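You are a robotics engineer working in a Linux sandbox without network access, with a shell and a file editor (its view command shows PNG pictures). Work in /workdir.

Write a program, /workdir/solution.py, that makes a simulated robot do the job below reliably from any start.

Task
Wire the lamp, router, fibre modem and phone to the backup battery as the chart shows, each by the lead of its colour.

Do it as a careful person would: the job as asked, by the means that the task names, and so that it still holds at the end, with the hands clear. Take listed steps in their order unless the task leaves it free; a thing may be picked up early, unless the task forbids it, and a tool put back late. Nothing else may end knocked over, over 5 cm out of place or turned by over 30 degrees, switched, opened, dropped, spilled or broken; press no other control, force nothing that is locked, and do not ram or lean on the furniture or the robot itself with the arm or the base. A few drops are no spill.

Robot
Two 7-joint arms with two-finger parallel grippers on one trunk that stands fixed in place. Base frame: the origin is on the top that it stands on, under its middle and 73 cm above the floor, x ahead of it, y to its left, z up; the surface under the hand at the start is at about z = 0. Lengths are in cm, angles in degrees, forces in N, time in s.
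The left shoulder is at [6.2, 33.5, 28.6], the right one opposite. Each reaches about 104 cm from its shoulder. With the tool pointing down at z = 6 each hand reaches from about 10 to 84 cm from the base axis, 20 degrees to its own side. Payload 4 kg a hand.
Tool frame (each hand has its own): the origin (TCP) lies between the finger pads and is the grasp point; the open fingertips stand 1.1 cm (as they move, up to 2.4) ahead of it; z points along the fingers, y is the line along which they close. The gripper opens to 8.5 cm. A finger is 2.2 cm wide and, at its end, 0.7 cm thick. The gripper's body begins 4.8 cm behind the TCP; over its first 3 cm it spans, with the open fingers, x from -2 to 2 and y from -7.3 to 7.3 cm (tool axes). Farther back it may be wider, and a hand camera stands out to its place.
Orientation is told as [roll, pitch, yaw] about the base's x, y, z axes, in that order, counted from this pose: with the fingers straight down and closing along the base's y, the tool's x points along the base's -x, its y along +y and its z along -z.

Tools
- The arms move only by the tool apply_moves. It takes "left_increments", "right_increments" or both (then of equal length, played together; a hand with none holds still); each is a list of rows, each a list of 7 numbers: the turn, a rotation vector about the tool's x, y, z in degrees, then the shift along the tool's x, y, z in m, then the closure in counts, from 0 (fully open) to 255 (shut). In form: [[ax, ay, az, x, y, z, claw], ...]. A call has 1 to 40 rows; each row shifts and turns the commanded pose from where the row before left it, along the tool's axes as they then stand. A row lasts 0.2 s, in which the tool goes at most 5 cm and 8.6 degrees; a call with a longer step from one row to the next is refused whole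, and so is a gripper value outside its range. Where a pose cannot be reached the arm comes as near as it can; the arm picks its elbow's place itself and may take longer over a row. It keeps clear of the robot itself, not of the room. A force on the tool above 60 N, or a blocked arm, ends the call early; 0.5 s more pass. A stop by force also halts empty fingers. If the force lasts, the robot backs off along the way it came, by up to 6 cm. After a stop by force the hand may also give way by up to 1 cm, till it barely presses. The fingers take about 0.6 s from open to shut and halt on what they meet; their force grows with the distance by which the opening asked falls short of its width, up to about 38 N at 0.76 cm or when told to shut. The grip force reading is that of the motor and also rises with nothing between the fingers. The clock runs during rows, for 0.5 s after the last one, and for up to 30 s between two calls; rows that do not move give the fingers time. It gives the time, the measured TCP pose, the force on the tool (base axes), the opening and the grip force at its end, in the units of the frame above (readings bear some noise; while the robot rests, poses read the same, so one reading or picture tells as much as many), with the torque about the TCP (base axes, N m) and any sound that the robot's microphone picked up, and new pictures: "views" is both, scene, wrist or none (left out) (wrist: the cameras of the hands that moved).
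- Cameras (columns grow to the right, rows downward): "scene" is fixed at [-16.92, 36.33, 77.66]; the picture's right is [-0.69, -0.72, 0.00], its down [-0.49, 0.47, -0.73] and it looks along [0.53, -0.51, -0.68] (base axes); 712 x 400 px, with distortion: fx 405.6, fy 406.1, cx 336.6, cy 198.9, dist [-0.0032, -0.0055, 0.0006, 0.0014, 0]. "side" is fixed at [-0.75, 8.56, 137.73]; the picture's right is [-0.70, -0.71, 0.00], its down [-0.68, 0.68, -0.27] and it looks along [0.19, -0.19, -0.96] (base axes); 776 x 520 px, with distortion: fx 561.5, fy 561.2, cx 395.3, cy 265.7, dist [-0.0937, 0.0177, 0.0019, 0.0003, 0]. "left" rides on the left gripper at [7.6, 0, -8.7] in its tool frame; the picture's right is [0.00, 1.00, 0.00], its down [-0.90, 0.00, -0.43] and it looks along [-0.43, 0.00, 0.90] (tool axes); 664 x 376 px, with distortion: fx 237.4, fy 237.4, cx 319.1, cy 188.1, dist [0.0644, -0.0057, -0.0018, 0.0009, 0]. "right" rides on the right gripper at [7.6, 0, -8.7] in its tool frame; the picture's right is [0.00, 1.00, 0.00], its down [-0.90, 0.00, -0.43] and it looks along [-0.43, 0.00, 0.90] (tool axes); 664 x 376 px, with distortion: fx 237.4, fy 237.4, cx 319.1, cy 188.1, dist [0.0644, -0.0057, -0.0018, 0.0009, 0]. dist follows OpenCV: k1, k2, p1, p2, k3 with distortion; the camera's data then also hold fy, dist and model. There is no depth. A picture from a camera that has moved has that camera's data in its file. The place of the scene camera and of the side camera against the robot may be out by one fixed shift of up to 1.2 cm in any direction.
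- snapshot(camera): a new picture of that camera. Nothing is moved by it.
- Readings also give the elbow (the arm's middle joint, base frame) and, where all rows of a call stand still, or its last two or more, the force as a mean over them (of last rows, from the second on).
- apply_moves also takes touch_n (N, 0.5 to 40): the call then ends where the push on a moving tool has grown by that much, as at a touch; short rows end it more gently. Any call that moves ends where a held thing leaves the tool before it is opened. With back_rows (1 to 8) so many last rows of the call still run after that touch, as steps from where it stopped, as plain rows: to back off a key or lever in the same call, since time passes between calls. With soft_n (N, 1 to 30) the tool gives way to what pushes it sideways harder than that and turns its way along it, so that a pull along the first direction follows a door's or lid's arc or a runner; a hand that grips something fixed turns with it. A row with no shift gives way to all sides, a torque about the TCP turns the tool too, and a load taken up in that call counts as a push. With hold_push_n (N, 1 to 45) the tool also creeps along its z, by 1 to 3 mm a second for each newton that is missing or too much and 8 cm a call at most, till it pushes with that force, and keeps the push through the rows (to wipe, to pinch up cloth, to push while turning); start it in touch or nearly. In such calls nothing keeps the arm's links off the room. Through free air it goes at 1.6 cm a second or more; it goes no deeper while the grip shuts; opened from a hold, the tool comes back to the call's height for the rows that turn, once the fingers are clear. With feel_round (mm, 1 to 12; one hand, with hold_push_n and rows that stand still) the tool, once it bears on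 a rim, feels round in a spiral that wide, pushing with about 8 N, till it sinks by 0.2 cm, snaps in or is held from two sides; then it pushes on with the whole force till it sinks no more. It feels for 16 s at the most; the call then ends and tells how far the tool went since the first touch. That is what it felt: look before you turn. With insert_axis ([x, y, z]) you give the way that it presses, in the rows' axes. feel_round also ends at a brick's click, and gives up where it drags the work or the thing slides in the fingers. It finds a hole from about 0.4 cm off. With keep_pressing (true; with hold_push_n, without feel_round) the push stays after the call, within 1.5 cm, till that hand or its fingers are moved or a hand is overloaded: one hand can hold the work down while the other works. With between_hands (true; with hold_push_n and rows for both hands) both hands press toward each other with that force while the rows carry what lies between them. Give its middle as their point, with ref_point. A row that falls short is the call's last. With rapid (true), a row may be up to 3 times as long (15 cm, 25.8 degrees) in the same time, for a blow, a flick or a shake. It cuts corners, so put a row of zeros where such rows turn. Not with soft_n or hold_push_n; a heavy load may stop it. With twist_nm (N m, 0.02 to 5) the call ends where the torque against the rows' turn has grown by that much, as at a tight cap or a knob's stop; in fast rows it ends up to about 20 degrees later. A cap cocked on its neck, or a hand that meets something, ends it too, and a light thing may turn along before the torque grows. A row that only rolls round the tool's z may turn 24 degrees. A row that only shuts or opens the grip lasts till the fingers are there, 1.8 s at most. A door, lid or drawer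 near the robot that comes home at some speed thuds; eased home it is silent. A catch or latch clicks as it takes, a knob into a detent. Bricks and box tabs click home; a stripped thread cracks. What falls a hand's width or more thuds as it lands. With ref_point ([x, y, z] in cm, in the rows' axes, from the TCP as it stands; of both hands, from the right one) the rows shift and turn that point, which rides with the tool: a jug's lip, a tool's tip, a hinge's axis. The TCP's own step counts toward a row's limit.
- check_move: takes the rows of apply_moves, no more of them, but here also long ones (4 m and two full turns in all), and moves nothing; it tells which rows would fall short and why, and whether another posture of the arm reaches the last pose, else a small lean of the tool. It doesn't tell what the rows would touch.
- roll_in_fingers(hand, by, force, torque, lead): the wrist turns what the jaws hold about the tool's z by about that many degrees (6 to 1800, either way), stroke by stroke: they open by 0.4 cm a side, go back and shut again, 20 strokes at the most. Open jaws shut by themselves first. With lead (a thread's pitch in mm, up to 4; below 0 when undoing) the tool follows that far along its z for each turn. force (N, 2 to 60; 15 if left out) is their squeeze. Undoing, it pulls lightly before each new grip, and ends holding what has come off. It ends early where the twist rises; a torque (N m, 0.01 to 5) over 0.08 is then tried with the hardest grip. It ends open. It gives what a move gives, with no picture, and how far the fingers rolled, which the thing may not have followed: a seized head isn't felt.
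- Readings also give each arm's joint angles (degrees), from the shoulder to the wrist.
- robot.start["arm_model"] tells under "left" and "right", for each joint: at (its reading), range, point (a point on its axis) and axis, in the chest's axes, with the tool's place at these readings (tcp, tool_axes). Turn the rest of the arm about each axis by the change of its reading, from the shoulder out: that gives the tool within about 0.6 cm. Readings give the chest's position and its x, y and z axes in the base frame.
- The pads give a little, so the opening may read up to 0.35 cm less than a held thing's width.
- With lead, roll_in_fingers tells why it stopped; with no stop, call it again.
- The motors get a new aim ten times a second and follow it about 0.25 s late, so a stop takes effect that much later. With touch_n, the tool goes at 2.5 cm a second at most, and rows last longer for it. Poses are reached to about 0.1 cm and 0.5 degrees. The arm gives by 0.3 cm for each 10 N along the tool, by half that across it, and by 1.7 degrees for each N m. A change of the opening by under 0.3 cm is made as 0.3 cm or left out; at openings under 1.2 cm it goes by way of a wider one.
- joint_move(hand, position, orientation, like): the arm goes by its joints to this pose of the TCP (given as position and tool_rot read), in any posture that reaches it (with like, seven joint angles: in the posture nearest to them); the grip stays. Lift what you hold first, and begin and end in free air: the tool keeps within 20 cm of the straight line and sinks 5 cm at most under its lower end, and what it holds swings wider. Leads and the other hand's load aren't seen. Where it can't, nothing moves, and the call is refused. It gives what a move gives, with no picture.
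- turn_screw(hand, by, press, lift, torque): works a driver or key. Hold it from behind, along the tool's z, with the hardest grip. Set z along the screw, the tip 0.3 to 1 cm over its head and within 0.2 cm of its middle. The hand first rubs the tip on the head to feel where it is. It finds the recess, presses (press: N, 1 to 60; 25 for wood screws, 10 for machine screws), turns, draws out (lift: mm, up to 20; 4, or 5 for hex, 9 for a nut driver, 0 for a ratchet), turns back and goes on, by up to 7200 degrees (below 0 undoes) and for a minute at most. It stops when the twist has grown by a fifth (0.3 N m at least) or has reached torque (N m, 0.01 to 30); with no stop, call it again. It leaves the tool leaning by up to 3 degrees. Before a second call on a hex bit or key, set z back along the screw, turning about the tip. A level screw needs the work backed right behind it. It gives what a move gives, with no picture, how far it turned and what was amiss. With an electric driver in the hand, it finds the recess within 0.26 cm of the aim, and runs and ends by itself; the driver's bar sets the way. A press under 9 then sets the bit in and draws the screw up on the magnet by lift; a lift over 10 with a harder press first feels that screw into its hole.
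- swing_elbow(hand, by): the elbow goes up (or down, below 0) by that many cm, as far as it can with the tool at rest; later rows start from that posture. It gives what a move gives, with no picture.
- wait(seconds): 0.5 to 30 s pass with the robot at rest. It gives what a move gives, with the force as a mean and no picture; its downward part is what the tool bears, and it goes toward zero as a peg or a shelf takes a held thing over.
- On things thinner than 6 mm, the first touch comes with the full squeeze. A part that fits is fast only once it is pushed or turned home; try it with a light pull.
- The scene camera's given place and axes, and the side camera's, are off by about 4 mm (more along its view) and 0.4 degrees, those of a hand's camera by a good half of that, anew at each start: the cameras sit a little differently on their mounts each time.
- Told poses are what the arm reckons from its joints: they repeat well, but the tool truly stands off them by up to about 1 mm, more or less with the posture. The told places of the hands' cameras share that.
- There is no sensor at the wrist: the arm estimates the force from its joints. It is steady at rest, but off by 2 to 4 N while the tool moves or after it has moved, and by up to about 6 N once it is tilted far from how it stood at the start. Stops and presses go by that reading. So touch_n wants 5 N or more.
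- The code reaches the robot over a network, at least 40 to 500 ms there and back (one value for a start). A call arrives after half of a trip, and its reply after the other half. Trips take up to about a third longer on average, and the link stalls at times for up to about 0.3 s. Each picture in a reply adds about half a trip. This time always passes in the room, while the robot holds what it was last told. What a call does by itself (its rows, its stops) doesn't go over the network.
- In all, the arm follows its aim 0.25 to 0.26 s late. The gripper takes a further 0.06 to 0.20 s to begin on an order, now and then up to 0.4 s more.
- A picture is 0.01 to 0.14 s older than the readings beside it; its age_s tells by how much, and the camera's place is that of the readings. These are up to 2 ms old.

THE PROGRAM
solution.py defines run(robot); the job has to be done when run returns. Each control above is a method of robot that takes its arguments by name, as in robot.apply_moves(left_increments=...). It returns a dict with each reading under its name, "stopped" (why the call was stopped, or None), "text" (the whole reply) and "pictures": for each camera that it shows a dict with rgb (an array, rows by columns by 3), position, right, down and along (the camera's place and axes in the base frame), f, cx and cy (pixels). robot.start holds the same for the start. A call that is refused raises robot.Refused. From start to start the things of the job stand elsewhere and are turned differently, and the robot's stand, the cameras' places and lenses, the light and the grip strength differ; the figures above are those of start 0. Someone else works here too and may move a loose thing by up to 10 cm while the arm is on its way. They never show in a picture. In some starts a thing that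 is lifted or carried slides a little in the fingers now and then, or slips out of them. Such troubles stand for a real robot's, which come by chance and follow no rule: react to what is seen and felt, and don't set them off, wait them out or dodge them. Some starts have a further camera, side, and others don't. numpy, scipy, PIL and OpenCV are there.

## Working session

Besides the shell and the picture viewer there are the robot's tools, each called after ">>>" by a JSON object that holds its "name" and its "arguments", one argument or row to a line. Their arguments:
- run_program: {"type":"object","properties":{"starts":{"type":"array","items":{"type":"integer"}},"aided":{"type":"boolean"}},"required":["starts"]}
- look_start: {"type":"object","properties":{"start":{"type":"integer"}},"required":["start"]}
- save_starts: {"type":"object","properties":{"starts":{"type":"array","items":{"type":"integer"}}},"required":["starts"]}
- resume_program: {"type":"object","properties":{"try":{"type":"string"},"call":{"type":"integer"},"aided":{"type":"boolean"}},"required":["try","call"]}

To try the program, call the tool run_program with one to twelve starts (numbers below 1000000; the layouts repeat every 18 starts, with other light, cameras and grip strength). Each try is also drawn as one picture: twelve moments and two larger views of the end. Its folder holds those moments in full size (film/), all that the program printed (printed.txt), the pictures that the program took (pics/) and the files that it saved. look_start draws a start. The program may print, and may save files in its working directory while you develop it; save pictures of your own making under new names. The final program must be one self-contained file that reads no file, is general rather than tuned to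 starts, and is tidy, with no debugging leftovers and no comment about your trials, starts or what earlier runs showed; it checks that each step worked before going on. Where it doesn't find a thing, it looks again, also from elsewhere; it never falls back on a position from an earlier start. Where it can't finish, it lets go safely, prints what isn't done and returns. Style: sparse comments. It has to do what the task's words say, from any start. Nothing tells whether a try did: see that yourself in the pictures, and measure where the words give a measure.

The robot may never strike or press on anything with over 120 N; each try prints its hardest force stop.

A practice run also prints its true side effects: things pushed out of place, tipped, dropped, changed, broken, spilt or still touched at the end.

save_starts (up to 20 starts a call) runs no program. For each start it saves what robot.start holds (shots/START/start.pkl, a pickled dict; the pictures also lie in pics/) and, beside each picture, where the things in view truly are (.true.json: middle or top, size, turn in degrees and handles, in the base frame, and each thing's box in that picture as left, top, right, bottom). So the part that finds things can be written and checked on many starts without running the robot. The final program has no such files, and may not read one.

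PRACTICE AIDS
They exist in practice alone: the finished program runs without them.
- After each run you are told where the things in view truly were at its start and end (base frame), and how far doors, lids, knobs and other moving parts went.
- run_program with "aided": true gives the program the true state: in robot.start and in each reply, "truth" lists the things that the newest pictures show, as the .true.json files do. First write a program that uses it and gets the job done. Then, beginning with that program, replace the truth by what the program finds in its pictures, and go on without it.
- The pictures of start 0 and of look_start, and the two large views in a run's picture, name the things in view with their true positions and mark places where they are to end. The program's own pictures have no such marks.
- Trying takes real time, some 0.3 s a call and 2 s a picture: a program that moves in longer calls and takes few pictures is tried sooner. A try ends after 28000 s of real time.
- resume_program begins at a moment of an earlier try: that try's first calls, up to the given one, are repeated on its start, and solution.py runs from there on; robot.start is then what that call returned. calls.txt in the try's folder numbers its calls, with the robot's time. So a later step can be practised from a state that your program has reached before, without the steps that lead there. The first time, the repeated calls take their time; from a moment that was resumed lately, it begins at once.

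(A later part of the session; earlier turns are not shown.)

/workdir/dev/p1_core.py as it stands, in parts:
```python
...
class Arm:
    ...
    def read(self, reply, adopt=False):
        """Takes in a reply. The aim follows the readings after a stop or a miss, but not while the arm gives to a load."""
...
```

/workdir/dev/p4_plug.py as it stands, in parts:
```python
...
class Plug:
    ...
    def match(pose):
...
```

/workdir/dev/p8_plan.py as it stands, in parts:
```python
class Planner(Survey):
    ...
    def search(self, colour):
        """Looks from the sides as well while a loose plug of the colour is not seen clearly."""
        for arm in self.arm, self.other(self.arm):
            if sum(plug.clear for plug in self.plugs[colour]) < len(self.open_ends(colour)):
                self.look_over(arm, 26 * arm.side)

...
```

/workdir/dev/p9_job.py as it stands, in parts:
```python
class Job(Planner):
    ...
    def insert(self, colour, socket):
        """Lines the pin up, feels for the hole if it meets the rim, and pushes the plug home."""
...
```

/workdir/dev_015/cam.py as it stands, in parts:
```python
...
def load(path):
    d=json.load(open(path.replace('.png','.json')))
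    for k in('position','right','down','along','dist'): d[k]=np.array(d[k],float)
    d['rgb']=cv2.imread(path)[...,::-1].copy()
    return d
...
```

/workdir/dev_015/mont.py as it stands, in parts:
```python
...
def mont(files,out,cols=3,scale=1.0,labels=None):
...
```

```bash
cd /workdir; sed -n 1300,1630p solution.py
```

```text
        urgent = any(self.before(plug) < CLOSE for plug, _ in pairs[:1])
        options = [((self.times(way, plug.middle, 1.5) // 2, urgent * k), (way, plug, socket))
                   for way in (self.plan_direct, self.plan_move, self.plan_tug) for k, (plug, socket) in enumerate(pairs)]
        for way, plug, socket in cheapest(options, len(options)):
            if plan := way(colour, socket, plug):
                self.tried += [(way, plug.middle), (plan.style, plan.plug.middle)]
                return plan
        for end in self.ends(colour):
            if track := self.map.track_from_socket(colour, end)[::-1]:
                place = pairs[0][0].middle if pairs else track[0]
                return self.plan_free(colour, self.open_ends(colour)[0], place,
                                      self.map.handles(colour, track, LEAD - 2.5 - 0.5 * len(track)))


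class Job(Planner):
    """Carries out the plans, checks each step and recovers from those that fail."""

    def __init__(self, robot):
        super().__init__(robot)
        self.plan_in_hand, self.hold = None, None
        self.unchecked, self.jammed = set(), set()
        self.attempts = collections.Counter()

    def near(self, pose, away=0.0):
        """A pose drawn back along the fingers, with its yaw counted as the hand's is."""
        pose = drawn_back(pose, away)
        pose[5] = self.arm.aim[5] + wrap(pose[5] - self.arm.aim[5])
        return pose

    def outward(self, pose, least):
        """A pose moved away from the row until it is at least so far before it."""
        return shifted(pose, -self.room.row.inward * max(least - self.room.row.local(pose[:3])[0], 0))

    def side_view(self):
        """A view from beside the hand's place, which shows a plug's height and tilt."""
        arm, back = self.arm, self.arm.aim.copy()
        for reach, drop in (10, 3), (-10, 3), (7, 0), (-7, 0):
            aside = shifted(back, reach * heading(back[5] + 90) - drop * UP)
            if (arm.reaches(aside) and self.room.clearance(between([back, aside], 2.0, 10.0), arm.width) > 0.8
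                    and arm.chain.ease(arm.joints[None], [back, aside])[0] > 0.3):
                arm.go(aside)
                view = arm.look()
                arm.go(back)
                return [view]
        return []

    def locate(self, plan):
        """The plug's pose from close by, with the hand ending just over it."""
        arm, colour, views = self.arm, plan.colour, [self.arm.look()]
        plug = fit_plug(views, colour, plan.plug.pose, LYING)
        if (plug.filled - plug.spilt < 0.4 or np.linalg.norm(plug.middle - plan.plug.middle) > 1.2
                or abs(wrap(plug.yaw - plan.plug.yaw)) > 25
                or plan.kind == "direct" and backwards(views, colour, plug) > 0.5):
            raise Setback(f"the {colour} plug is not where it was")
        side = self.side_view()
        arm.go(self.near(grip_pose(plug, plan.style), 3.5), touch_n=10)
        views += side + [arm.look()]
        free = fit_plug(views, colour, plug.pose, [0.5, 0.5, 0.5, 10, 10 * len(side), 10])
        flat = fit_plug(views, colour, plug.pose, [0.5, 0.5, 0, 0, 0, 10])
        if free.filled - free.spilt < 0.4:
            raise Setback(f"the {colour} plug has moved")
        steepest = np.degrees(np.arcsin(np.clip((free.middle[2] - 0.72) / 1.25, 0, 0.5)))
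        pitch = np.clip(free.pose[4], -steepest, steepest)
        return Plug([*free.middle, 0, pitch, free.yaw]) if free.middle[2] > 0.95 or abs(pitch) > 7 else flat

    def locate_cable(self, plan):
        view, handle = self.arm.look(), plan.plug
        offsets = np.arange(-2.0, 2.01, 0.05)
        tint = view.sample(view.tints[plan.colour],
                           grid(handle.middle, *handle.axes.T[:2], np.arange(-1, 1.1, 0.1), offsets))
        profile = ndimage.gaussian_filter1d(tint.mean(1), 3)
        best = np.argmax(profile * (1 - 0.3 * np.abs(offsets)))
        if profile[best] < 0.3:
            raise Setback(f"the {plan.colour} lead is not where it was")
        return Plug(shifted(handle.pose, offsets[best] * handle.axes[:, 1]))

    def grasp(self, plan, plug):
        arm, pose = self.arm, self.near(grip_pose(plug, plan.style))
        arm.go(self.near(pose, 2.5), touch_n=10)
        arm.move(pose, step=0.4, touch_n=8)
        if arm.off(pose) > 0.35:
            raise Setback(f"a finger met something beside the {plan.colour} plug")
        arm.jaws(0)
        least, most = {"move": (1.0, 2.4), "tug": (0.05, 0.6)}.get(
            plan.kind, (1.35, 2.4 if plan.style.floor == LOW else 1.8))
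        if not least < arm.width < most:
            raise Setback(f"the fingers did not close on the {plan.colour} lead alone")
        plug = Plug(raised(plug.pose, max(plug.middle[2], arm.width / 2 - 0.05)))  # it may stand on an edge
        self.plan_in_hand, self.hold = plan, Hold(arm.pose, plug, plan.style)
        arm.heard.discard("snap")

    def let_go(self):
        """Opens the fingers and leaves outward, as things may overhang the row."""
        arm = self.arm
        self.hold, arm.wary = None, True
        arm.jaws(2.0 if arm.width < 1 else 2.8)
        clear = drawn_back(arm.aim, 2.5)
        arm.move(clear, self.outward(raised(clear, clear[2] + 3), 6.5), touch_n=SNAG)

    def lay_down(self, pose):
        arm, plan = self.arm, self.plan_in_hand
        arm.move(raised(pose, pose[2] + 2), touch_n=SNAG)
        arm.move(raised(arm.aim, pose[2] + 0.1), step=0.4, touch_n=7)
        if plan.socket is not None:
            self.laid[plan.colour] = plan.socket, arm.pose[:3]
        self.let_go()

    def put_aside(self):
        """Lays down what the hand holds on a bare place nearby, well before the row."""
        arm, row, plug = self.arm, self.room.row, self.hold.plug_at(self.arm.pose)
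        back = self.outward(arm.aim, 6.5)
        high = max(back[2], 8.5)
        (before, aside), level = row.local(back[:3]), self.plan_in_hand.plug.middle[2]
        spots = [Plug(np.r_[row.at(max(before + out, CLOSE + 0.5), aside + along, level), 0, 0, plug.yaw])
                 for out in range(-4, 11, 2) for along in range(-8, 9, 2)]
        for spot in sorted(spots, key=lambda spot: 200 * self.clutter(spot)
                                  + np.linalg.norm((spot.middle - plug.middle)[:2])):
            pose = self.hold.pose_for(spot, arm.aim[5])
            path = [back, raised(back, high), raised(pose, high), pose]
            if (arm.reaches(pose) and self.tethered(self.plan_in_hand.colour, [pose])
                    and self.room.clearance([pose], 2.8) > 0.4 and arm.chain.ease(arm.joints[None], path)[0] > 0.1):
                if not arm.move(*path[:-1], touch_n=SNAG):
                    arm.move(self.outward(shifted(arm.aim, 4 * arm.pull()), 6.5), touch_n=SNAG)
                    pose = raised(arm.aim, pose[2])
                return self.lay_down(pose)
        self.lay_down(raised(back, TIP + 0.3))

    def stands_out(self, colour, socket):
        """How far a plug stands out of its socket: infinite if it is not there, not a number if that can't be seen."""
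        view, home = self.arm.look(), self.room.plug_in(socket)
        body = home.place([[[x, y, 0] for x in (-1.2, -0.8, -0.4) for y in (-0.5, 0, 0.5)]])
        own, hidden_part = view.sample(view.deep_tints[colour], body).mean(), foreign(view, colour, body).mean()
        out = overhang(view, colour, home, -1)
        if own < 0.6 * (1 - hidden_part):
            return np.inf
        return min(out, 0.8) if out > -0.35 else np.nan

    def push_home(self, colour, socket, forces=PUSHES):
        """Pushes the held plug until it snaps in. One that has never snapped is drawn out again."""
        arm, inward = self.arm, self.room.row.inward
        for force in forces:
            arm.press(inward, force)
            if "snap" in arm.heard:
                self.room.seated.add(socket)
                self.laid.pop(colour, None)
                break
        if socket not in self.room.seated:
            self.jammed.add(socket)
            arm.move(shifted(arm.aim, -STANDOFF * inward), step=0.3, touch_n=40)
            raise Setback(f"the {colour} plug would not go home")
        self.let_go()

    def wipe(self, start):
        """Draws the held plug's pin down the face beside its socket, to sweep off a cable that may hang there."""
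        arm, row = self.arm, self.room.row
        top = shifted(start, 2.5 * UP + 0.9 * row.along)
        arm.go(top, touch_n=SNAG)
        arm.move(shifted(top, (STANDOFF - PIN + 0.35) * row.inward), step=0.2, touch_n=6)
        arm.move(shifted(arm.aim, -4.7 * UP), step=0.5, touch_n=10)
        arm.go(shifted(arm.aim, -1.5 * row.inward), start, touch_n=SNAG)

    def insert(self, colour, socket):
        """Lines the pin up, feels for the hole if it meets the rim, and pushes the plug home."""
        arm, hold, room, inward = self.arm, self.hold, self.room, self.room.row.inward
        miss = np.zeros(3)

        def at(out):
            return shifted(hold.pose_for(room.plug_in(socket, out), arm.aim[5]), miss)

        def gap():
            return (room.plug_in(socket).middle - hold.plug_at(arm.pose).middle) @ inward

        def pin_off():
            off = hold.plug_at(arm.pose).place([PLUG_HALF[0] + PIN / 2, 0, 0]) - room.sockets[socket]
            return off - inward * (off @ inward)

        arm.go(at(STANDOFF), touch_n=SNAG)
        view, plug = arm.look(), hold.plug_at(arm.pose)
        if arm.width < 1.0 or not pin_ahead(view, colour, plug) or abs(overhang(view, colour, plug, -1)) > 0.45:
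            raise Setback(f"the {colour} plug slid in the fingers")
        hold.offset[1] = np.clip(sideways(view, colour, plug), -0.25, 0.25)
        if socket in self.jammed:
            self.wipe(at(STANDOFF))
        arm.go(at(PIN + 0.5), touch_n=SNAG)
        self.unchecked.add(socket)
        miss -= 0.4 * pin_off()
        arm.move(at(PIN + 0.3), at(-0.1), step=0.2, touch_n=6)
        if (rim := gap()) > 0.75:
            arm.play([arm.aim] * 2, hold_push_n=10, feel_round=5, insert_axis=(inward @ axes_of(arm.aim)).tolist())
            if gap() > np.clip(rim - 0.2, 0.75, 0.9):
                arm.move(at(STANDOFF), touch_n=30)
                raise Setback(f"the {colour} plug missed its socket")
            miss = pin_off()
            arm.move(at(gap()))
        self.push_home(colour, socket)
        if self.stands_out(colour, socket) < HOME:
            self.unchecked.discard(socket)

    def carry_out(self, plan):
        arm, pose = plan.arm, grip_pose(plan.plug, plan.style)
        self.bring(arm, [drawn_back(pose, HOVER), pose, *plan.route], plan.style.opening)
        self.grasp(plan, self.locate_cable(plan) if plan.kind == "tug" else self.locate(plan))
        if plan.kind == "direct":
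            view, plug = arm.look(), self.hold.plug_at(arm.pose)
            if not pin_ahead(view, plan.colour, plug):
                raise Setback(f"the {plan.colour} plug is not held with its pin ahead")
        turn = np.r_[np.zeros(5), 360 * np.round((arm.aim[5] - plan.route[0][5]) / 360)]
        route = [pose + turn for pose in plan.route]
        arm.go(route[0], step=0.25, touch_n=SNAG)
        arm.go(*route[1:-1], touch_n=SNAG)
        if plan.kind == "direct":
            self.insert(plan.colour, plan.socket)
        else:
            self.lay_down(route[-1])
        if plan.kind != "tug":
            self.forget(plan.plug.middle)

    def urgency(self, colour):
        """Every lead gets one end in before any is finished, and those with the least slack are finished first.

        So a plug seldom has to be carried out over a finished lead that lies on its cable."""
        for plug, _ in self.pairs(colour)[:1]:
            if not self.ends(colour):
                return self.attempts[colour] // 8, 0, self.before(plug)
        return self.attempts[colour] // 8, 1, -np.linalg.norm(np.subtract(*self.room.sockets[list(self.wiring[colour])]))

    def connect_next(self):
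        self.table = []
        self.look_over(self.arm, 4 * self.arm.side)
        for colour in sorted(self.plugs, key=self.urgency):
            self.attempts[colour] += 1
            self.search(colour)
            if plan := self.plan(colour):
                return self.carry_out(plan)
        raise Setback("no loose plug can be taken hold of")

    def inspect(self, socket):
        """Looks whether a socket has its plug, and presses it again: a pull on its cable may have eased it out."""
        colour = next(colour for colour, sockets in self.wiring.items() if socket in sockets)
        home = self.room.plug_in(socket)
        for arm, style in itertools.product((self.arm, self.other(self.arm)), UPRIGHT[1::2]):
            pose = grip_pose(home, style)
            path = [self.outward(drawn_back(pose, 6), 6.5), pose]
            if arm.ease(path) > 0.15:
                break
        self.bring(arm, path, 3.0)
        out = self.stands_out(colour, socket)
        if out == np.inf:
            self.room.seated.discard(socket)
        else:
            fast = socket in self.room.seated and not out > HOME
            if socket in self.room.seated:
                self.unchecked.discard(socket)
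            plug = self.room.plug_in(socket, np.fmax(out, 0))
            self.grasp(Plan("press", colour, socket, Plug(raised(plug.pose, PLUG_HALF[2])), style, arm, []), plug)
            self.push_home(colour, socket, PUSHES[:1] if fast else PUSHES)
        self.unchecked.discard(socket)

    def shake_off(self):
        """Sheds a cable that has caught on a finger: the hand gives way, opens and turns that finger away from the pull."""
        arm, pull = self.arm, self.arm.pull()
        low = self.outward(np.r_[(arm.aim[:3] + 5 * pull)[:2], 9, 0, 0, arm.aim[5]], 10)
        if self.room.clearance([(arm.aim + low) / 2, low]) < 0.5:
            low = raised(self.outward(low, 13), 15)
        arm.move(low, touch_n=2 * SNAG)
        arm.jaws(OPEN)
        joints, across = arm.joints[None], bearing(pull) - low[5]
        for turn in sorted(wrap([across - 90, across + 90]), key=abs, reverse=True):
            for share in 1, 0.75, 0.5:
                turned = low + np.r_[np.zeros(5), share * turn]
                path = [low, turned, raised(turned, 24)]
                if arm.chain.ease(joints, path)[0] > 0.1 and self.room.clearance(between(path, 2.0, 10.0)) > 0.5:
                    if arm.move(*path[1:], touch_n=SNAG):
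                        return
                    arm.move(raised(arm.aim, low[2]), low, touch_n=2 * SNAG)
                    break

    def recover(self):
        """Frees the hand and lifts it."""
        if self.hold is not None and self.arm.width > 0.05:
            self.put_aside()
        elif self.arm.aim[2] < OVER - 5 or self.hold is not None:
            self.let_go()
        if self.arm.stopped and self.wiring:
            self.shake_off()
        for arm in self.arms:
            if arm.barred:
                arm.give_room()

    def attempt(self, step, *arguments):
        try:
            step(*arguments)
        except TROUBLES:
            self.recover()

    def popped(self):
        return any("pop" in arm.heard for arm in self.arms)

    def work(self):
        self.wiring = self.survey()
        seated, everything = self.room.seated, set(range(len(self.room.sockets)))
        for _ in range(ROUNDS):
            if seated != everything:
                self.attempt(self.connect_next)
            if seated == everything or self.popped():
                self.unchecked |= seated
                self.left.heard, self.right.heard = set(), set()
            for socket in sorted(self.unchecked, key=lambda socket: -self.arm.side * self.room.sockets[socket][1]):
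                self.attempt(self.inspect, socket)
            if seated == everything and not self.unchecked:
                self.attempt(self.arm.park)
                if not self.popped():
                    return

    def undone(self):
        if not self.wiring:
            return ["no lead is plugged in"]
        return [f"the {colour} lead is not plugged into {end}" for colour, sockets in self.wiring.items()
                for socket, end in zip(sockets, ("the battery", "its device")) if socket not in self.room.seated]


def run(robot):
    job = Job(robot)
    for step in job.work, job.recover, job.left.park, job.right.park:
        try:
            step()
        except TROUBLES as trouble:
            print("Trouble:", trouble)
    print("Not done: " + "; ".join(job.undone()) if job.undone() else "All four leads are plugged in.")
```

```bash
cd /workdir; ls runs/034_start108/pics | wc -l; ls runs/034_start108/pics | tail -40; ls dev; tail -90 runs/034_start108/calls.txt | tr '\n' ';'; cat runs/034_start108/pics/$(ls runs/034_start108/pics | grep json | tail -1)
```

```text
224
380_right.json
380_right.png
384_right.json
384_right.png
388_right.json
388_right.png
405_right.json
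405_right.png
409_right.json
409_right.png
411_right.json
411_right.png
413_right.json
413_right.png
415_right.json
415_right.png
419_right.json
419_right.png
423_right.json
423_right.png
427_right.json
427_right.png
440_right.json
440_right.png
445_right.json
445_right.png
454_right.json
454_right.png
466_right.json
466_right.png
475_right.json
475_right.png
485_right.json
485_right.png
494_right.json
494_right.png
503_right.json
503_right.png
515_left.json
515_left.png
base.py
blk.py
build.sh
cam.py
final.py
kin.py
layouts.py
lib.py
mont.py
offline.py
p1_core.py
p2_row.py
p3_chart.py
p4_plug.py
p5_room.py
p6_survey.py
p7_grip.py
p8_plan.py
p9_job.py
rep.py
resume.py
stats.py
sub.py
t_extra.py
t_probe.py
t_resume.py
t_survey.py
trace.py
x.py
380 977.8 s apply_moves;381 979.1 s apply_moves;382 981.3 s apply_moves;383 998.6 s apply_moves;384 999.5 s apply_moves;385 1002.2 s apply_moves;386 1003.4 s apply_moves;387 1007.1 s apply_moves;388 1007.4 s snapshot;389 1008.8 s apply_moves;390 1017.4 s apply_moves;391 1024.3 s joint_move;392 1027.4 s apply_moves;393 1027.6 s snapshot;394 1030.8 s apply_moves;395 1033.0 s apply_moves;396 1034.1 s apply_moves;397 1036.4 s apply_moves;398 1037.5 s apply_moves;399 1041.2 s apply_moves;400 1042.5 s apply_moves;401 1049.6 s apply_moves;402 1049.8 s snapshot;403 1052.8 s apply_moves;404 1055.0 s apply_moves;405 1056.1 s apply_moves;406 1058.3 s apply_moves;407 1059.5 s apply_moves;408 1063.2 s apply_moves;409 1064.4 s apply_moves;410 1072.9 s apply_moves;411 1079.7 s joint_move;412 1081.9 s apply_moves;413 1082.1 s snapshot;414 1085.1 s apply_moves;415 1087.3 s apply_moves;416 1089.4 s apply_moves;417 1091.7 s apply_moves;418 1092.8 s apply_moves;419 1096.6 s apply_moves;420 1097.8 s apply_moves;421 1101.0 s apply_moves;422 1101.3 s snapshot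;423 1104.4 s apply_moves;424 1106.5 s apply_moves;425 1107.9 s apply_moves;426 1110.3 s apply_moves;427 1111.5 s apply_moves;428 1115.2 s apply_moves;429 1116.5 s apply_moves;430 1120.3 s apply_moves;431 1120.5 s snapshot;432 1123.5 s apply_moves;433 1125.6 s apply_moves;434 1127.0 s apply_moves;435 1129.2 s apply_moves;436 1130.3 s apply_moves;437 1134.0 s apply_moves;438 1135.3 s apply_moves;439 1138.3 s apply_moves;440 1138.8 s snapshot;441 1141.8 s apply_moves;442 1143.9 s apply_moves;443 1145.1 s apply_moves;444 1147.4 s apply_moves;445 1148.5 s apply_moves;446 1152.4 s apply_moves;447 1153.7 s apply_moves;448 1160.5 s apply_moves;449 1160.7 s snapshot;450 1163.8 s apply_moves;451 1166.0 s apply_moves;452 1167.3 s apply_moves;453 1169.9 s apply_moves;454 1171.1 s apply_moves;455 1174.8 s apply_moves;456 1176.0 s apply_moves;457 1184.5 s apply_moves;458 1188.5 s joint_move;459 1192.5 s apply_moves;460 1192.8 s snapshot;461 1195.8 s apply_moves;462 1197.9 s apply_moves;463 1199.1 s apply_moves;464 1201.4 s apply_moves;465 1202.5 s apply_moves;466 1206.3 s apply_moves;467 1207.5 s apply_moves;468 1216.0 s apply_moves;469 1218.6 s joint_move;{"position": [25.87, 24.53, 18.26], "right": [0.0011, 1.0, -0.001], "down": [0.8045, -0.0004, 0.5939], "along": [0.5939, -0.0015, -0.8045], "f": 237.4, "cx": 319.1, "cy": 188.1, "fy": 237.4, "dist": [0.0644, -0.0057, -0.0018, 0.0009, 0], "model": "radial", "age_s": 0.047}
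```

```bash
cd /workdir; cat dev/mont.py | head -40; python3 - <<'E'
import json,glob,os
for f in sorted(glob.glob('runs/034_start108/pics/*.json')):
    d=json.load(open(f)); print(os.path.basename(f)[:-5], [round(v) for v in d['position']], end=' | ')
E
```

```text
import sys,cv2,numpy as np
def mont(files,out,cols=3,scale=1.0,labels=None):
    ims=[cv2.imread(f) if isinstance(f,str) else f for f in files]
    ims=[cv2.resize(i,None,fx=scale,fy=scale,interpolation=cv2.INTER_CUBIC if scale>1 else cv2.INTER_AREA) for i in ims]
    H=max(i.shape[0] for i in ims);W=max(i.shape[1] for i in ims)
    rows=(len(ims)+cols-1)//cols
    M=np.zeros((rows*H,cols*W,3),np.uint8)
    for k,i in enumerate(ims):
        i=i.copy()
        l=labels[k] if labels else (files[k] if isinstance(files[k],str) else str(k))
        cv2.putText(i,l[-40:],(3,14),0,0.45,(0,255,255),1)
        M[k//cols*H:k//cols*H+i.shape[0],k%cols*W:k%cols*W+i.shape[1]]=i
    cv2.imwrite(out,M)
if __name__=='__main__':
    mont(sys.argv[4:],sys.argv[1],int(sys.argv[2]),float(sys.argv[3]))
000_left [38, -2, 49] | 000_right [28, -30, 46] | 000_scene [4, -8, 105] | 000_side [48, -39, 138] | 004_left [20, 5, 28] | 006_left [20, -14, 28] | 009_left [24, -3, 19] | 011_left [25, -8, 19] | 014_left [24, 11, 19] | 019_right [26, -36, 20] | 025_right [27, -15, 19] | 027_right [24, -18, 20] | 033_right [26, -47, 14] | 037_right [27, -32, 15] | 044_right [26, -16, 14] | 053_left [25, -9, 13] | 057_left [25, 8, 13] | 060_left [26, 23, 14] | 065_left [23, 7, 35] | 068_left [23, -8, 38] | 070_left [24, -8, 34] | 075_right [34, 9, 20] | 077_right [24, 11, 17] | 081_right [35, 7, 13] | 086_right [36, 6, 10] | 091_right [28, -5, 13] | 098_right [26, -5, 18] | 103_right [23, -16, 38] | 105_right [24, -16, 34] | 110_right [31, -41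, 20] | 112_right [32, -40, 13] | 117_right [32, -39, 10] | 122_right [28, -20, 13] | 131_right [26, -20, 18] | 139_right [23, -17, 38] | 141_right [24, -16, 34] | 143_right [32, 2, 20] | 145_right [22, 1, 17] | 149_right [32, 0, 13] | 153_right [32, 0, 10] | 158_right [27, 9, 12] | 177_right [26, 9, 18] | 182_right [23, -17, 38] | 184_right [24, -17, 34] | 186_right [14, 5, 20] | 188_right [16, 15, 17] | 191_right [16, 6, 13] | 196_right [16, 6, 10] | 200_right [28, 9, 12] | 215_right [26, 9, 18] | 219_right [24, -15, 38] | 222_right [24, -16, 34] | 226_right [29, -26, 20] | 228_right [38, -22, 17] | 232_right [27, -26, 13] | 236_right [26, -26, 10] | 241_right [28, -48, 13] | 247_right [26, -49, 18] | 254_right [23, -16, 38] | 256_right [24, -17, 35] | 260_left [31, -27, 20] | 262_left [21, -25, 17] | 265_left [31, -26, 13] | 269_left [32, -25, 10] | 274_left [28, 25, 12] | 281_left [26, 25, 18] | 285_left [23, -8, 38] | 287_left [24, -8, 34] | 289_left [28, -23, 20] | 291_left [33, -14, 17] | 295_left [25, -24, 13] | 299_left [24, -25, 10] | 303_left [27, -15, 13] | 309_left [27, -15, 19] | 313_left [23, -8, 38] | 315_left [24, -8, 34] | 319_right [30, 8, 21] | 321_right [20, 6, 18] | 324_right [30, 6, 14] | 328_right [30, 6, 11] | 333_right [28, -34, 13] | 339_right [26, -34, 19] | 343_right [23, -17, 38] | 345_right [24, -16, 34] | 350_left [27, -18, 21] | 352_left [17, -18, 18] | 355_left [28, -17, 14] | 359_left [28, -16, 10] | 368_left [23, -8, 38] | 370_left [24, -8, 34] | 375_right [20, 2, 20] | 377_right [30, 4, 18] | 380_right [21, 0, 14] | 384_right [21, 0, 10] | 388_right [27, -10, 13] | 405_right [26, -10, 18] | 409_right [23, -16, 38] | 411_right [24, -16, 34] | 413_right [22, -11, 20] | 415_right [21, -1, 17] | 419_right [23, -10, 13] | 423_right [24, -10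, 10] | 427_right [28, -10, 12] | 440_right [26, -10, 18] | 445_right [26, -48, 18] | 454_right [26, -34, 18] | 466_right [26, -20, 18] | 475_right [26, -15, 18] | 485_right [26, -10, 18] | 494_right [26, -5, 18] | 503_right [26, 9, 18] | 515_left [26, 25, 18] | 
```

```bash
cd /workdir; python3 - <<'E'
import sys; sys.path.insert(0,'dev')
from mont import mont
import cv2
P='runs/034_start108/pics/'
fs=['303_left','309_left','405_right','427_right','440_right','466_right','475_right','485_right','494_right']
ims=[cv2.imread(P+f+'.png')[40:290,150:490] for f in fs]
mont(ims,'view/a108.png',3,1.5,fs)
E
```

```text
(no output)
```

View /workdir/view/a108.png

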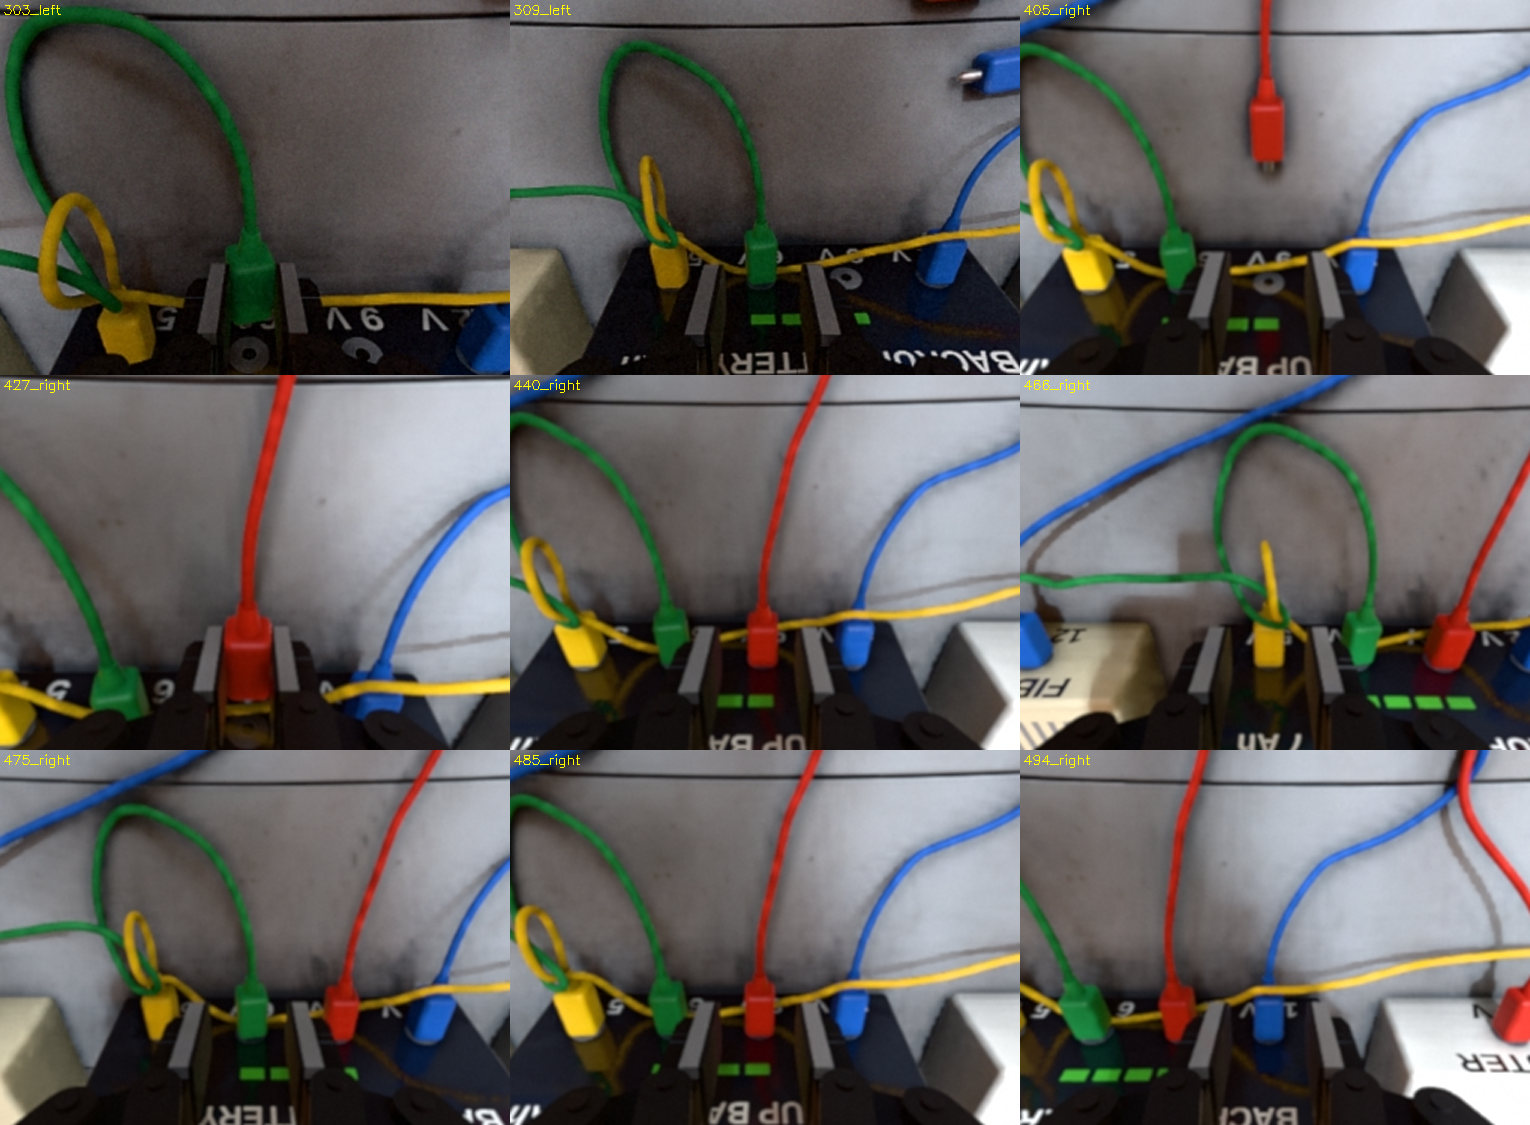

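```bash
cd /workdir; cp solution.py dev/final_034.py; cat dev/build.sh; cat dev/stats.py; sed -n 1,60p dev/trace.py; grep -n "log(" dev/p9_job.py
```

```text
#!/bin/bash
# usage: build.sh [test file]
cd /workdir/dev
cat p1_core.py trace.py p[2-9]_*.py $1 > ../solution.py
python3 -m py_compile ../solution.py && wc -l ../solution.py
import sys,re,glob,collections
c=collections.defaultdict(collections.Counter); per=[]
for pat in sys.argv[1:]:
  for f in sorted(glob.glob(f'/workdir/runs/{pat}_start*/log.txt'),key=lambda f:int(re.search(r'start(\d+)',f)[1])):
    s=int(re.search(r'start(\d+)',f)[1]); L=open(f).read(); bl=L.split('\nROUND')[1:]; sn=0; order=''
    for b in bl:
        m=re.search(r'\nplan (\w+) .* socket (\d)',b)
        if not m: c['-']['none']+=1; continue
        b=b.split('INSPECT')[0]; k=m[2]; c[k][m[1]]+=1
        if re.search(r'SETBACK stopped.*(changed by|limit)',b): c[k]['snag']+=1; sn+=1
        elif 'would not go home' in b: c[k]['jam']+=1
        elif 'SETBACK' in b: c[k]['other']+=1
        if 'pop' in b: c[k]['pop']+=1
    per.append((s%18,s,len(bl),sn))
for k in sorted(c): print(k,dict(c[k]))
g=collections.defaultdict(list)
for l,s,n,sn in per: g[l].append(f'{n}/{sn}')
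print('  '.join(f'L{l}:'+','.join(g[l]) for l in sorted(g)))
print('starts',len(per),'rounds',sum(p[2] for p in per),'snags',sum(p[3] for p in per))
import pickle, sys, time, traceback
np.set_printoptions(precision=2, suppress=True, linewidth=200)
_log = open('log.txt', 'w', buffering=1)
def log(*a): print(*a, file=_log)
def trace(arm, kind, pose, reply, extra):
    f = lambda v, n=1: ' '.join(f'{x:.{n}f}' for x in v)
    more = [l for l in reply['text'].split('\n') if l and not l.startswith(('left', 'right', 'chest', 't:'))]
    log(f"   t{reply['t']:.0f} {arm.name[0]} {kind} [{f(pose[:3],2)}|{f(pose[3:],0)}] err [{f((arm.pose-pose)[:3],2)}|{f(wrap(arm.pose-pose)[3:])}] F [{f(arm.force)}] w{arm.width} q[{f(arm.joints,0)}] {extra if len(extra) else ''} {more or ''}")
37:        log('high', plug, np.round(crowding(views, colour, plug, plan.style), 2), f'bw{backwards(views, colour, plug):.2f}')  # DEV
47:        log('low', flat, 'free', free)  # DEV
122:        log('seated', [round(float(out), 2)], f'f{own:.2f}')  # DEV
132:            log('pushed', force, [round(float((self.hold.plug_at(arm.pose).middle - self.room.plug_in(socket).middle) @ inward), 2)], "snap" in arm.heard)  # DEV
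169:        log('inhand', np.array([sideways(view, colour, plug), overhang(view, colour, plug, 1), overhang(view, colour, plug, -1), boot_shows(view, colour, plug, 0)]))  # DEV
179:        log('touch', pin_off() - gap() * inward)  # DEV
182:            log('felt', pin_off() - gap() * inward)  # DEV
198:            log('gripped', np.array([overhang(view, plan.colour, plug, 1), overhang(view, plan.colour, plug, -1), boot_shows(view, plan.colour, plug, 0)]))  # DEV
222:        log('ROUND')  # DEV
229:            log('CONNECT', colour, 9)  # DEV
231:                log('plan', plan.kind + '_other' * (plan.socket is None), plan.arm.name, plan.plug, tuple(plan.style), f'{time.process_time() - t0:.1f}s', 'socket', plan.socket if plan.socket is not None else 9)  # DEV
238:        log('INSPECT', colour, socket)  # DEV
272:                    log('shake', turn, share)  # DEV
285:            log('SETBACK shake off')  # DEV
295:            log('SETBACK', sys.exc_info()[1], '' if sys.exc_info()[0] is Setback else traceback.format_exc())  # DEV
```

```bash
cd /workdir; python3 dev/stats.py 033 | tail -30; sed -n 150,215p runs/033_start62/log.txt | cut -c1-220
```

```text
0 {'direct': 10}
1 {'direct': 10}
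2 {'tug': 4, 'move': 4, 'direct': 10, 'other': 2}
3 {'direct': 10}
4 {'direct': 11, 'other': 1}
5 {'direct': 11, 'other': 1}
6 {'direct': 14, 'other': 4, 'tug': 1}
7 {'move': 3, 'direct': 10}
L1:11/0  L3:8/0  L4:10/0  L6:9/0  L8:11/0  L10:8/0  L12:9/0  L14:16/0  L15:8/0  L16:8/0
starts 10 rounds 98 snags 0
pushed 28 [0.0] True
   t237 r play [39.21 -5.04 5.34|0 -11 0] err [0.16 0.03 0.05|-0.2 0.2 -0.2] F [-0.5 0.7 -0.2] w2.75 q[17 43 -42 115 62 40 79]  
   t241 r play [34.95 -5.06 10.79|0 -11 0] err [0.15 -0.03 0.02|-0.2 0.1 -0.2] F [0.2 0.9 -0.2] w2.75 q[16 35 -48 118 53 45 81] {'touch_n': 14} 
   look right 12 [ 34.95  -5.06  10.79   0.2  -11.     0.09]
seated [-0.03] f0.99
ROUND
   t242 r play [34.95 -5.06 12.00|0 -11 0] err [0.14 0.02 0.03|-0.1 0.2 -0.2] F [0.3 0.0 -0.3] w2.75 q[15 34 -50 117 51 46 83] {'touch_n': 14} 
   t251 r play [28.47 -16.37 28.00|0 14 0] err [0.06 0.03 -0.03|-0.1 -0.1 0.1] F [0.6 1.2 0.0] w2.75 q[-29 26 -80 104 14 81 124] {'touch_n': 14} 
   t253 r play [28.50 -16.36 27.99|-0 14 0] err [0.11 -0.03 -0.02|-0.1 0.0 0.2] F [0.4 1.1 0.2] w8.48 q[-29 26 -80 104 14 81 124]  
   look right 13 [ 28.5  -16.36  27.99  -0.04  13.96   0.14]
   t254 r play [31.47 -16.36 26.00|0 -2 0] err [0.14 -0.06 0.05|-0.1 0.0 0.1] F [-0.5 -0.1 -0.1] w8.48 q[-36 17 -85 112 20 66 124]  
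   look right 14 [ 31.53 -16.39  26.02  -0.04  -2.     0.14]
   fits yellow [Plug([31.37, -19.05, 0.8, 0.0, 0.0, 62.96] f1.00 s0.00), Plug([31.35, -19.1, 0.8, 0.0, 0.0, 63.69] f0.99 s0.01)]
   fits red [Plug([21.64, 0.72, 0.8, 0.0, 0.0, -57.97] f0.93 s0.00), Plug([17.17, -1.93, 0.8, 0.0, 0.0, -58.21] f0.81 s0.00), Plug([21.62, 0.66, 0.8, 0.0, 0.0, -58.02] f0.93 s0.00)]
   fits blue [Plug([26.64, -4.7, 0.8, 0.0, 0.0, -72.95] f0.93 s0.00), Plug([26.6, -4.73, 0.8, 0.0, 0.0, -73.68] f0.93 s0.00)]
   fits green [Plug([18.06, -32.77, 0.8, 0.0, 0.0, 116.08] f0.99 s0.01), Plug([22.73, -30.49, 0.8, 0.0, 0.0, 114.63] f0.99 s0.01), Plug([22.69, -30.49, 0.8, 0.0, 0.0, 113.87] f0.98 s0.00)]
plugs {'yellow': [Plug([31.37, -19.05, 0.8, 0.0, 0.0, 62.96] f1.00 s0.00)], 'red': [Plug([21.62, 0.66, 0.8, 0.0, 0.0, -58.02] f0.93 s0.00), Plug([17.17, -1.93, 0.8, 0.0, 0.0, -58.21] f0.81 s0.00)], 'blue': [Plug([26.6, -
CONNECT green 9
plan move left Plug([22.73, -30.49, 0.8, 0.0, 0.0, 114.63] f0.99 s0.01) (0, 0, 0, 0.2, 0.55, 2.6) 2.4s socket 7
   t260 r play [31.53 -16.39 31.00|0 0 0] err [0.00 0.04 0.00|0.0 -0.1 0.2] F [-0.3 -0.1 0.0] w8.48 q[-41 16 -90 104 17 76 127]  
   t265 r joint [34.00 -56.00 31.00|0 0 -90] err [0.02 0.01 -0.03|0.0 0.1 -0.2] F [0.3 0.1 0.2] w8.48 q[-41 8 -2 97 0 75 129] [-40.   8.   0.  98.   0.  75. 130.] 
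   t269 l play [22.82 -30.67 13.48|0 0 115] err [-0.35 -0.01 0.14|0.1 -0.1 -0.6] F [0.2 0.5 1.7] w2.6 q[67 59 -25 46 21 79 -19]  
   look left 20 [ 22.68 -30.68  13.54   0.04  -0.04 114.38]
high Plug([22.7, -30.73, 0.8, 0.0, 0.0, 114.05] f0.90 s0.00) [0.1 0. ] bw-0.96
   t271 l play [31.79 -26.55 10.54|0 -0 114] err [-0.31 -0.02 0.03|0.3 -0.2 0.0] F [-2.4 0.8 0.4] w2.6 q[57 59 -26 52 23 74 -13]  
   look left 21 [ 31.66 -26.56  10.55   0.14  -0.1  114.39]
   t272 l play [22.68 -30.68 13.54|0 -0 114] err [-0.04 0.05 0.06|-0.1 -0.1 0.1] F [0.5 0.5 0.2] w2.6 q[67 59 -25 46 22 79 -20]  
   t276 l play [22.78 -30.91 6.48|0 0 114] err [-0.10 0.01 0.07|0.1 -0.2 -0.1] F [0.3 0.2 0.2] w2.6 q[67 64 -24 50 23 71 -20] {'touch_n': 10} 
   look left 22 [ 22.74 -30.91   6.51   0.04  -0.08 113.99]
low Plug([22.65, -30.73, 0.8, 0.0, 0.0, 113.55] f0.87 s0.00) free Plug([22.59, -30.68, 0.62, -0.2, 0.65, 114.01] f0.88 s0.00)
   t278 l play [22.73 -30.92 5.48|0 0 114] err [-0.05 0.01 0.02|0.1 -0.1 -0.1] F [-0.8 0.1 0.3] w2.6 q[67 64 -24 50 23 70 -20] {'touch_n': 10} 
   t280 l play [22.73 -30.92 2.98|0 0 114] err [-0.01 0.01 -0.05|-0.2 0.3 -0.1] F [-0.9 1.1 0.6] w2.6 q[67 66 -24 52 24 66 -20] {'touch_n': 8} 
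   t281 l play [22.73 -30.92 2.98|0 0 114] err [-0.01 -0.00 -0.00|-0.2 0.3 -0.1] F [-0.9 0.9 0.8] w1.6 q[67 66 -24 52 24 66 -20]  
   t285 l play [22.82 -30.67 6.98|0 0 115] err [-0.06 -0.05 0.10|-0.2 0.3 -0.2] F [-0.5 0.9 0.2] w1.6 q[66 63 -26 51 24 71 -22] {'touch_n': 14} 
   t293 l play [26.55 -12.55 8.50|0 0 115] err [-0.08 0.01 0.06|0.2 0.0 -0.1] F [-0.4 -0.1 -1.0] w1.6 q[49 43 -27 92 24 50 -20] {'touch_n': 14} 
   t295 l play [26.55 -12.55 4.98|0 0 115] err [-0.05 0.00 -0.08|-0.1 0.3 -0.1] F [0.1 0.6 0.0] w1.6 q[50 46 -25 94 26 45 -21] {'touch_n': 14} 
   t297 l play [26.55 -12.55 3.08|0 0 115] err [-0.05 -0.04 -0.01|-0.1 0.3 -0.1] F [0.0 -0.4 1.9] w1.6 q[51 48 -24 95 26 43 -22] {'touch_n': 7} 
   t298 l play [26.55 -12.55 3.08|0 0 115] err [-0.05 -0.04 -0.02|-0.1 0.3 -0.1] F [0.0 -0.6 2.1] w2.75 q[51 48 -24 95 26 43 -22]  
   t301 l play [26.55 -12.55 8.58|0 0 115] err [-0.06 -0.02 -0.05|-0.1 0.3 -0.1] F [-1.4 -0.4 0.3] w2.75 q[49 43 -28 93 25 50 -21] {'touch_n': 14} 
ROUND
   t303 l play [26.55 -12.55 12.00|0 0 115] err [-0.01 -0.01 0.07|-0.1 0.3 -0.0] F [0.5 0.8 -0.5] w2.75 q[48 40 -29 91 23 55 -19] {'touch_n': 14} 
   t310 l play [28.46 -8.37 28.00|0 14 0] err [-0.09 0.04 -0.01|-0.2 0.2 0.2] F [0.9 -0.6 0.5] w2.75 q[21 46 -70 73 28 89 94] {'touch_n': 14} 
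   t312 l play [28.42 -8.35 28.00|-0 14 0] err [-0.04 0.02 -0.01|-0.1 0.1 0.1] F [0.9 -0.6 0.5] w8.52 q[21 46 -70 73 28 89 94]  
   look left 23 [28.42 -8.35 28.   -0.08 14.08  0.18]
   t313 l play [31.46 -8.36 26.00|0 -2 0] err [0.01 0.00 0.02|0.0 0.2 0.1] F [0.3 0.7 0.6] w8.52 q[24 40 -66 81 38 82 90]  
   look left 24 [31.46 -8.36 26.01  0.   -1.92  0.14]
   fits yellow [Plug([31.29, -18.95, 0.8, 0.0, 0.0, 55.74] f1.00 s0.01), Plug([31.3, -19.04, 0.8, 0.0, 0.0, 56.11] f1.00 s0.01)]
   fits red [Plug([21.69, 0.66, 0.8, 0.0, 0.0, -57.3] f0.94 s0.00), Plug([17.28, -2.04, 0.8, 0.0, 0.0, -58.56] f0.85 s0.00), Plug([21.72, 0.61, 0.8, 0.0, 0.0, -57.3] f0.95 s0.00)]
   fits blue [Plug([26.67, -4.8, 0.8, 0.0, 0.0, -74.51] f0.93 s0.01), Plug([26.69, -4.85, 0.8, 0.0, 0.0, -73.57] f0.94 s0.01)]
   fits green [Plug([17.95, -32.67, 0.8, 0.0, 0.0, 112.67] f0.99 s0.02), Plug([26.18, -12.16, 0.8, 0.0, 0.0, 108.39] f1.00 s0.01), Plug([26.17, -12.21, 0.8, 0.0, 0.0, 107.83] f1.00 s0.00)]
plugs {'yellow': [Plug([31.3, -19.04, 0.8, 0.0, 0.0, 56.11] f1.00 s0.01)], 'red': [Plug([21.72, 0.61, 0.8, 0.0, 0.0, -57.3] f0.95 s0.00), Plug([17.28, -2.04, 0.8, 0.0, 0.0, -58.56] f0.85 s0.00)], 'blue': [Plug([26.69, -4
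CONNECT green 9
plan direct right Plug([26.17, -12.21, 0.8, 0.0, 0.0, 107.83] f1.00 s0.00) (11, 0, 0, 0.2, 0.1, 3.4) 0.1s socket 7
   t316 l play [31.46 -8.36 31.00|0 0 0] err [-0.04 0.00 -0.01|0.2 -0.1 0.2] F [0.2 -1.2 -0.7] w8.52 q[25 39 -67 73 35 90 94]  
   t320 l joint [32.00 38.00 31.00|0 0 100] err [-0.02 0.01 0.01|0.1 0.2 -0.1] F [0.0 0.0 -0.4] w8.52 q[-10 -5 1 111 -0 74 91] [-10.  -6.   0. 111.  -0.  74.  90.] 
   t333 r joint [32.00 -12.00 31.00|0 0 108] err [0.03 0.04 0.01|0.0 0.2 0.3] F [-0.9 -0.5 0.9] w8.48 q[35 5 -4 101 0 74 -111] [  39.    4.   -0.  102.   -0.   74. -111.] 
   t335 r play [26.95 -14.66 13.00|0 -11 108] err [0.01 -0.03 0.01|0.0 0.1 -0.0] F [0.0 -0.3 0.8] w3.43 q[28 12 -1 135 -20 33 -84]  
   look right 15 [ 26.96 -14.67  13.01   0.   -10.96 107.82]
high Plug([26.01, -12.32, 0.8, 0.0, 0.0, 107.55] f0.99 s0.00) [0. 0.] bw-0.79
   t336 r play [36.48 -11.61 10.01|0 -11 108] err [0.02 0.01 -0.05|0.1 0.1 -0.0] F [-1.7 0.5 1.2] w3.43 q[26 26 0 120 -20 34 -82]  
   look right 16 [ 36.49 -11.61   9.99   0.04 -10.94 107.81]
   t338 r play [26.96 -14.67 13.01|0 -11 108] err [-0.07 0.03 0.08|-0.3 0.1 -0.0] F [-0.4 0.7 0.8] w3.43 q[29 12 -0 135 -20 32 -84]  
   t341 r play [26.38 -13.50 6.13|0 -11 108] err [-0.10 -0.06 -0.03|0.1 0.1 0.3] F [0.2 -0.7 1.0] w3.43 q[26 25 -8 139 -30 15 -76] {'touch_n': 10} 
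   look right 17 [ 26.34 -13.53   6.12   0.04 -10.96 107.65]
low Plug([25.98, -12.31, 0.8, 0.0, 0.0, 107.56] f0.97 s0.00) free Plug([25.97, -12.31, 0.81, 2.03, 2.22, 107.95] f0.97 s0.00)
   t343 r play [26.30 -13.30 5.15|0 -11 108] err [-0.05 -0.03 0.02|0.0 0.1 -0.2] F [0.0 -0.3 1.5] w3.43 q[25 27 -10 140 -31 12 -76] {'touch_n': 10} 
```

```bash
cd /workdir; python3 - <<'E'
import re,glob,numpy as np
first=[];insp=[];forces=[];push=[]
for f in sorted(glob.glob('runs/03[123]_start*/log.txt')):
    L=open(f).read().split('\n'); mode=None
    for i,l in enumerate(L):
        if l.startswith('CONNECT'): mode='c'
        if l.startswith('INSPECT'): mode='i'
        m=re.match(r'seated \[(\S+)\]',l)
        if m:
            v=float(m[1]); (first if mode=='c' else insp).append((v,f[5:17],i))
        m=re.match(r'pushed (\d+) \[(\S+)\] (\w+)',l)
        if m:
            k=i-1
            while "'touch_n': %s"%m[1] not in L[k]: k-=1
            F=re.search(r'F \[([^\]]*)\]',L[k])[1].split()
            push.append((mode,int(m[1]),float(m[2]),m[3]=='True',-float(F[0]),f[5:17],i, L[k].split('}')[-1][:150]))
for name,a in ('first',first),('insp',insp):
    v=np.array([x[0] for x in a]); print(name,len(v),np.isnan(v).sum(),np.nanpercentile(v,[0,1,5,25,50,75,95,99,100]))
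    print([x for x in a if x[0]>0.17])
for mode in 'ci':
  for F in 28,40:
    for s in True,False:
        p=[x for x in push if x[0]==mode and x[1]==F and x[3]==s]
        if p: print(mode,F,s,len(p),'gap',np.percentile([x[2] for x in p],[0,5,50,95,100]),'F',np.percentile([x[4] for x in p],[0,5,50,95,100]))
print([x for x in push if x[0]=='c' and x[3] and x[2]<-0.12])
print(push[0]); print(push[-1])
E
```

```text
first 256 2 [-0.77   -0.2276 -0.13   -0.05   -0.01    0.05    0.15    0.25    0.27  ]
[(0.19, '031_start81/', 687), (0.27, '031_start90/', 310), (0.25, '031_start99/', 1163), (0.21, '032_start65/', 288), (0.25, '032_start83/', 287), (0.25, '033_start66/', 282), (0.19, '033_start70/', 277)]
insp 284 10 [-1.23   -1.23   -0.869  -0.05    0.01    0.07    0.157   0.2754  1.55  ]
[(0.19, '031_start83/', 837), (0.27, '031_start83/', 899), (0.21, '031_start90/', 727), (1.55, '031_start99/', 1204), (0.29, '031_start99/', 1220), (0.29, '031_start99/', 1259), (0.19, '032_start65/', 509), (0.23, '032_start83/', 505), (0.19, '032_start99/', 1037), (0.19, '033_start68/', 682)]
c 28 True 244 gap [-0.42   -0.1085  0.02    0.13    0.31  ] F [-7.  -4.9  0.9  3.3 36.8]
c 28 False 23 gap [-0.7   -0.57  -0.3    0.564  0.76 ] F [-4.1  -2.56  1.4   3.56 32.4 ]
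c 40 True 12 gap [-0.28   -0.181   0.065   0.3625  0.5   ] F [-3.4  -1.97  1.3  32.06 32.5 ]
c 40 False 23 gap [-0.57  -0.491 -0.17   0.712  0.73 ] F [-1.9  -0.49  1.9   4.34  4.5 ]
i 28 False 267 gap [-0.74 -0.12  0.01  0.05  0.15] F [-3.4 -1.5  0.7  2.5  4.4]
i 40 False 2 gap [-0.71   -0.7095 -0.705  -0.7005 -0.7   ] F [-1.2   -1.195 -1.15  -1.105 -1.1  ]
[('c', 28, -0.19, True, 3.3, '031_start56/', 547, ' [\'heard: snap\', "stopped in row 10 (right hand): the force on the tool changed by as much as was asked; the commanded pose now lies on the row\'s line'), ('c', 28, -0.2, True, 1.1, '031_start77/', 268, ' [\'heard: snap\', "stopped in row 10 (right hand): the force on the tool changed by as much as was asked; the commanded pose now lies on the row\'s line'), ('c', 28, -0.14, True, -4.6, '031_start83/', 99, ' [\'heard: snap\', "stopped in row 9 (left hand): the force on the tool changed by as much as was asked; the commanded pose now lies on the row\'s line, '), ('c', 28, -0.13, True, 1.8, '031_start90/', 410, ' [\'heard: snap\', "stopped in row 10 (right hand): the force on the tool changed by as much as was asked; the commanded pose now lies on the row\'s line'), ('c', 40, -0.28, True, 2.9, '031_start99/', 1159, ' [\'heard: snap\', "stopped in row 11 (right hand): the force on the tool changed by as much as was asked; the commanded pose now lies on the row\'s line'), ('c', 28, -0.42, True, 0.5, '032_start61/', 313, ' [\'heard: snap\', "stopped in row 9 (left hand): the force on the tool changed by as much as was asked; the commanded pose now lies on the row\'s line, '), ('c', 28, -0.13, True, -0.7, '032_start77/', 191, ' [\'heard: snap\', "stopped in row 9 (right hand): the force on the tool changed by as much as was asked; the commanded pose now lies on the row\'s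 line,'), ('c', 28, -0.18, True, 1.3, '032_start99/', 441, ' [\'heard: snap\', "stopped in row 11 (left hand): the force on the tool changed by as much as was asked; the commanded pose now lies on the row\'s line,'), ('c', 28, -0.19, True, 0.9, '033_start62/', 426, ' [\'heard: snap\', "stopped in row 11 (left hand): the force on the tool changed by as much as was asked; the commanded pose now lies on the row\'s line,'), ('c', 28, -0.18, True, 2.5, '033_start64/', 317, ' [\'heard: snap\', "stopped in row 10 (right hand): the force on the tool changed by as much as was asked; the commanded pose now lies on the row\'s line'), ('c', 28, -0.14, True, 2.0, '033_start64/', 396, ' [\'heard: snap\', "stopped in row 10 (right hand): the force on the tool changed by as much as was asked; the commanded pose now lies on the row\'s line')]
('c', 28, 0.04, True, 2.5, '031_start56/', 97, ' [\'heard: snap\', "stopped in row 11 (right hand): the force on the tool changed by as much as was asked; the commanded pose now lies on the row\'s line')
('i', 28, -0.09, False, 2.2, '033_start78/', 542, ' ["stopped in row 8 (left hand): the force on the tool changed by as much as was asked; the commanded pose now lies on the row\'s line, as far along as')
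```

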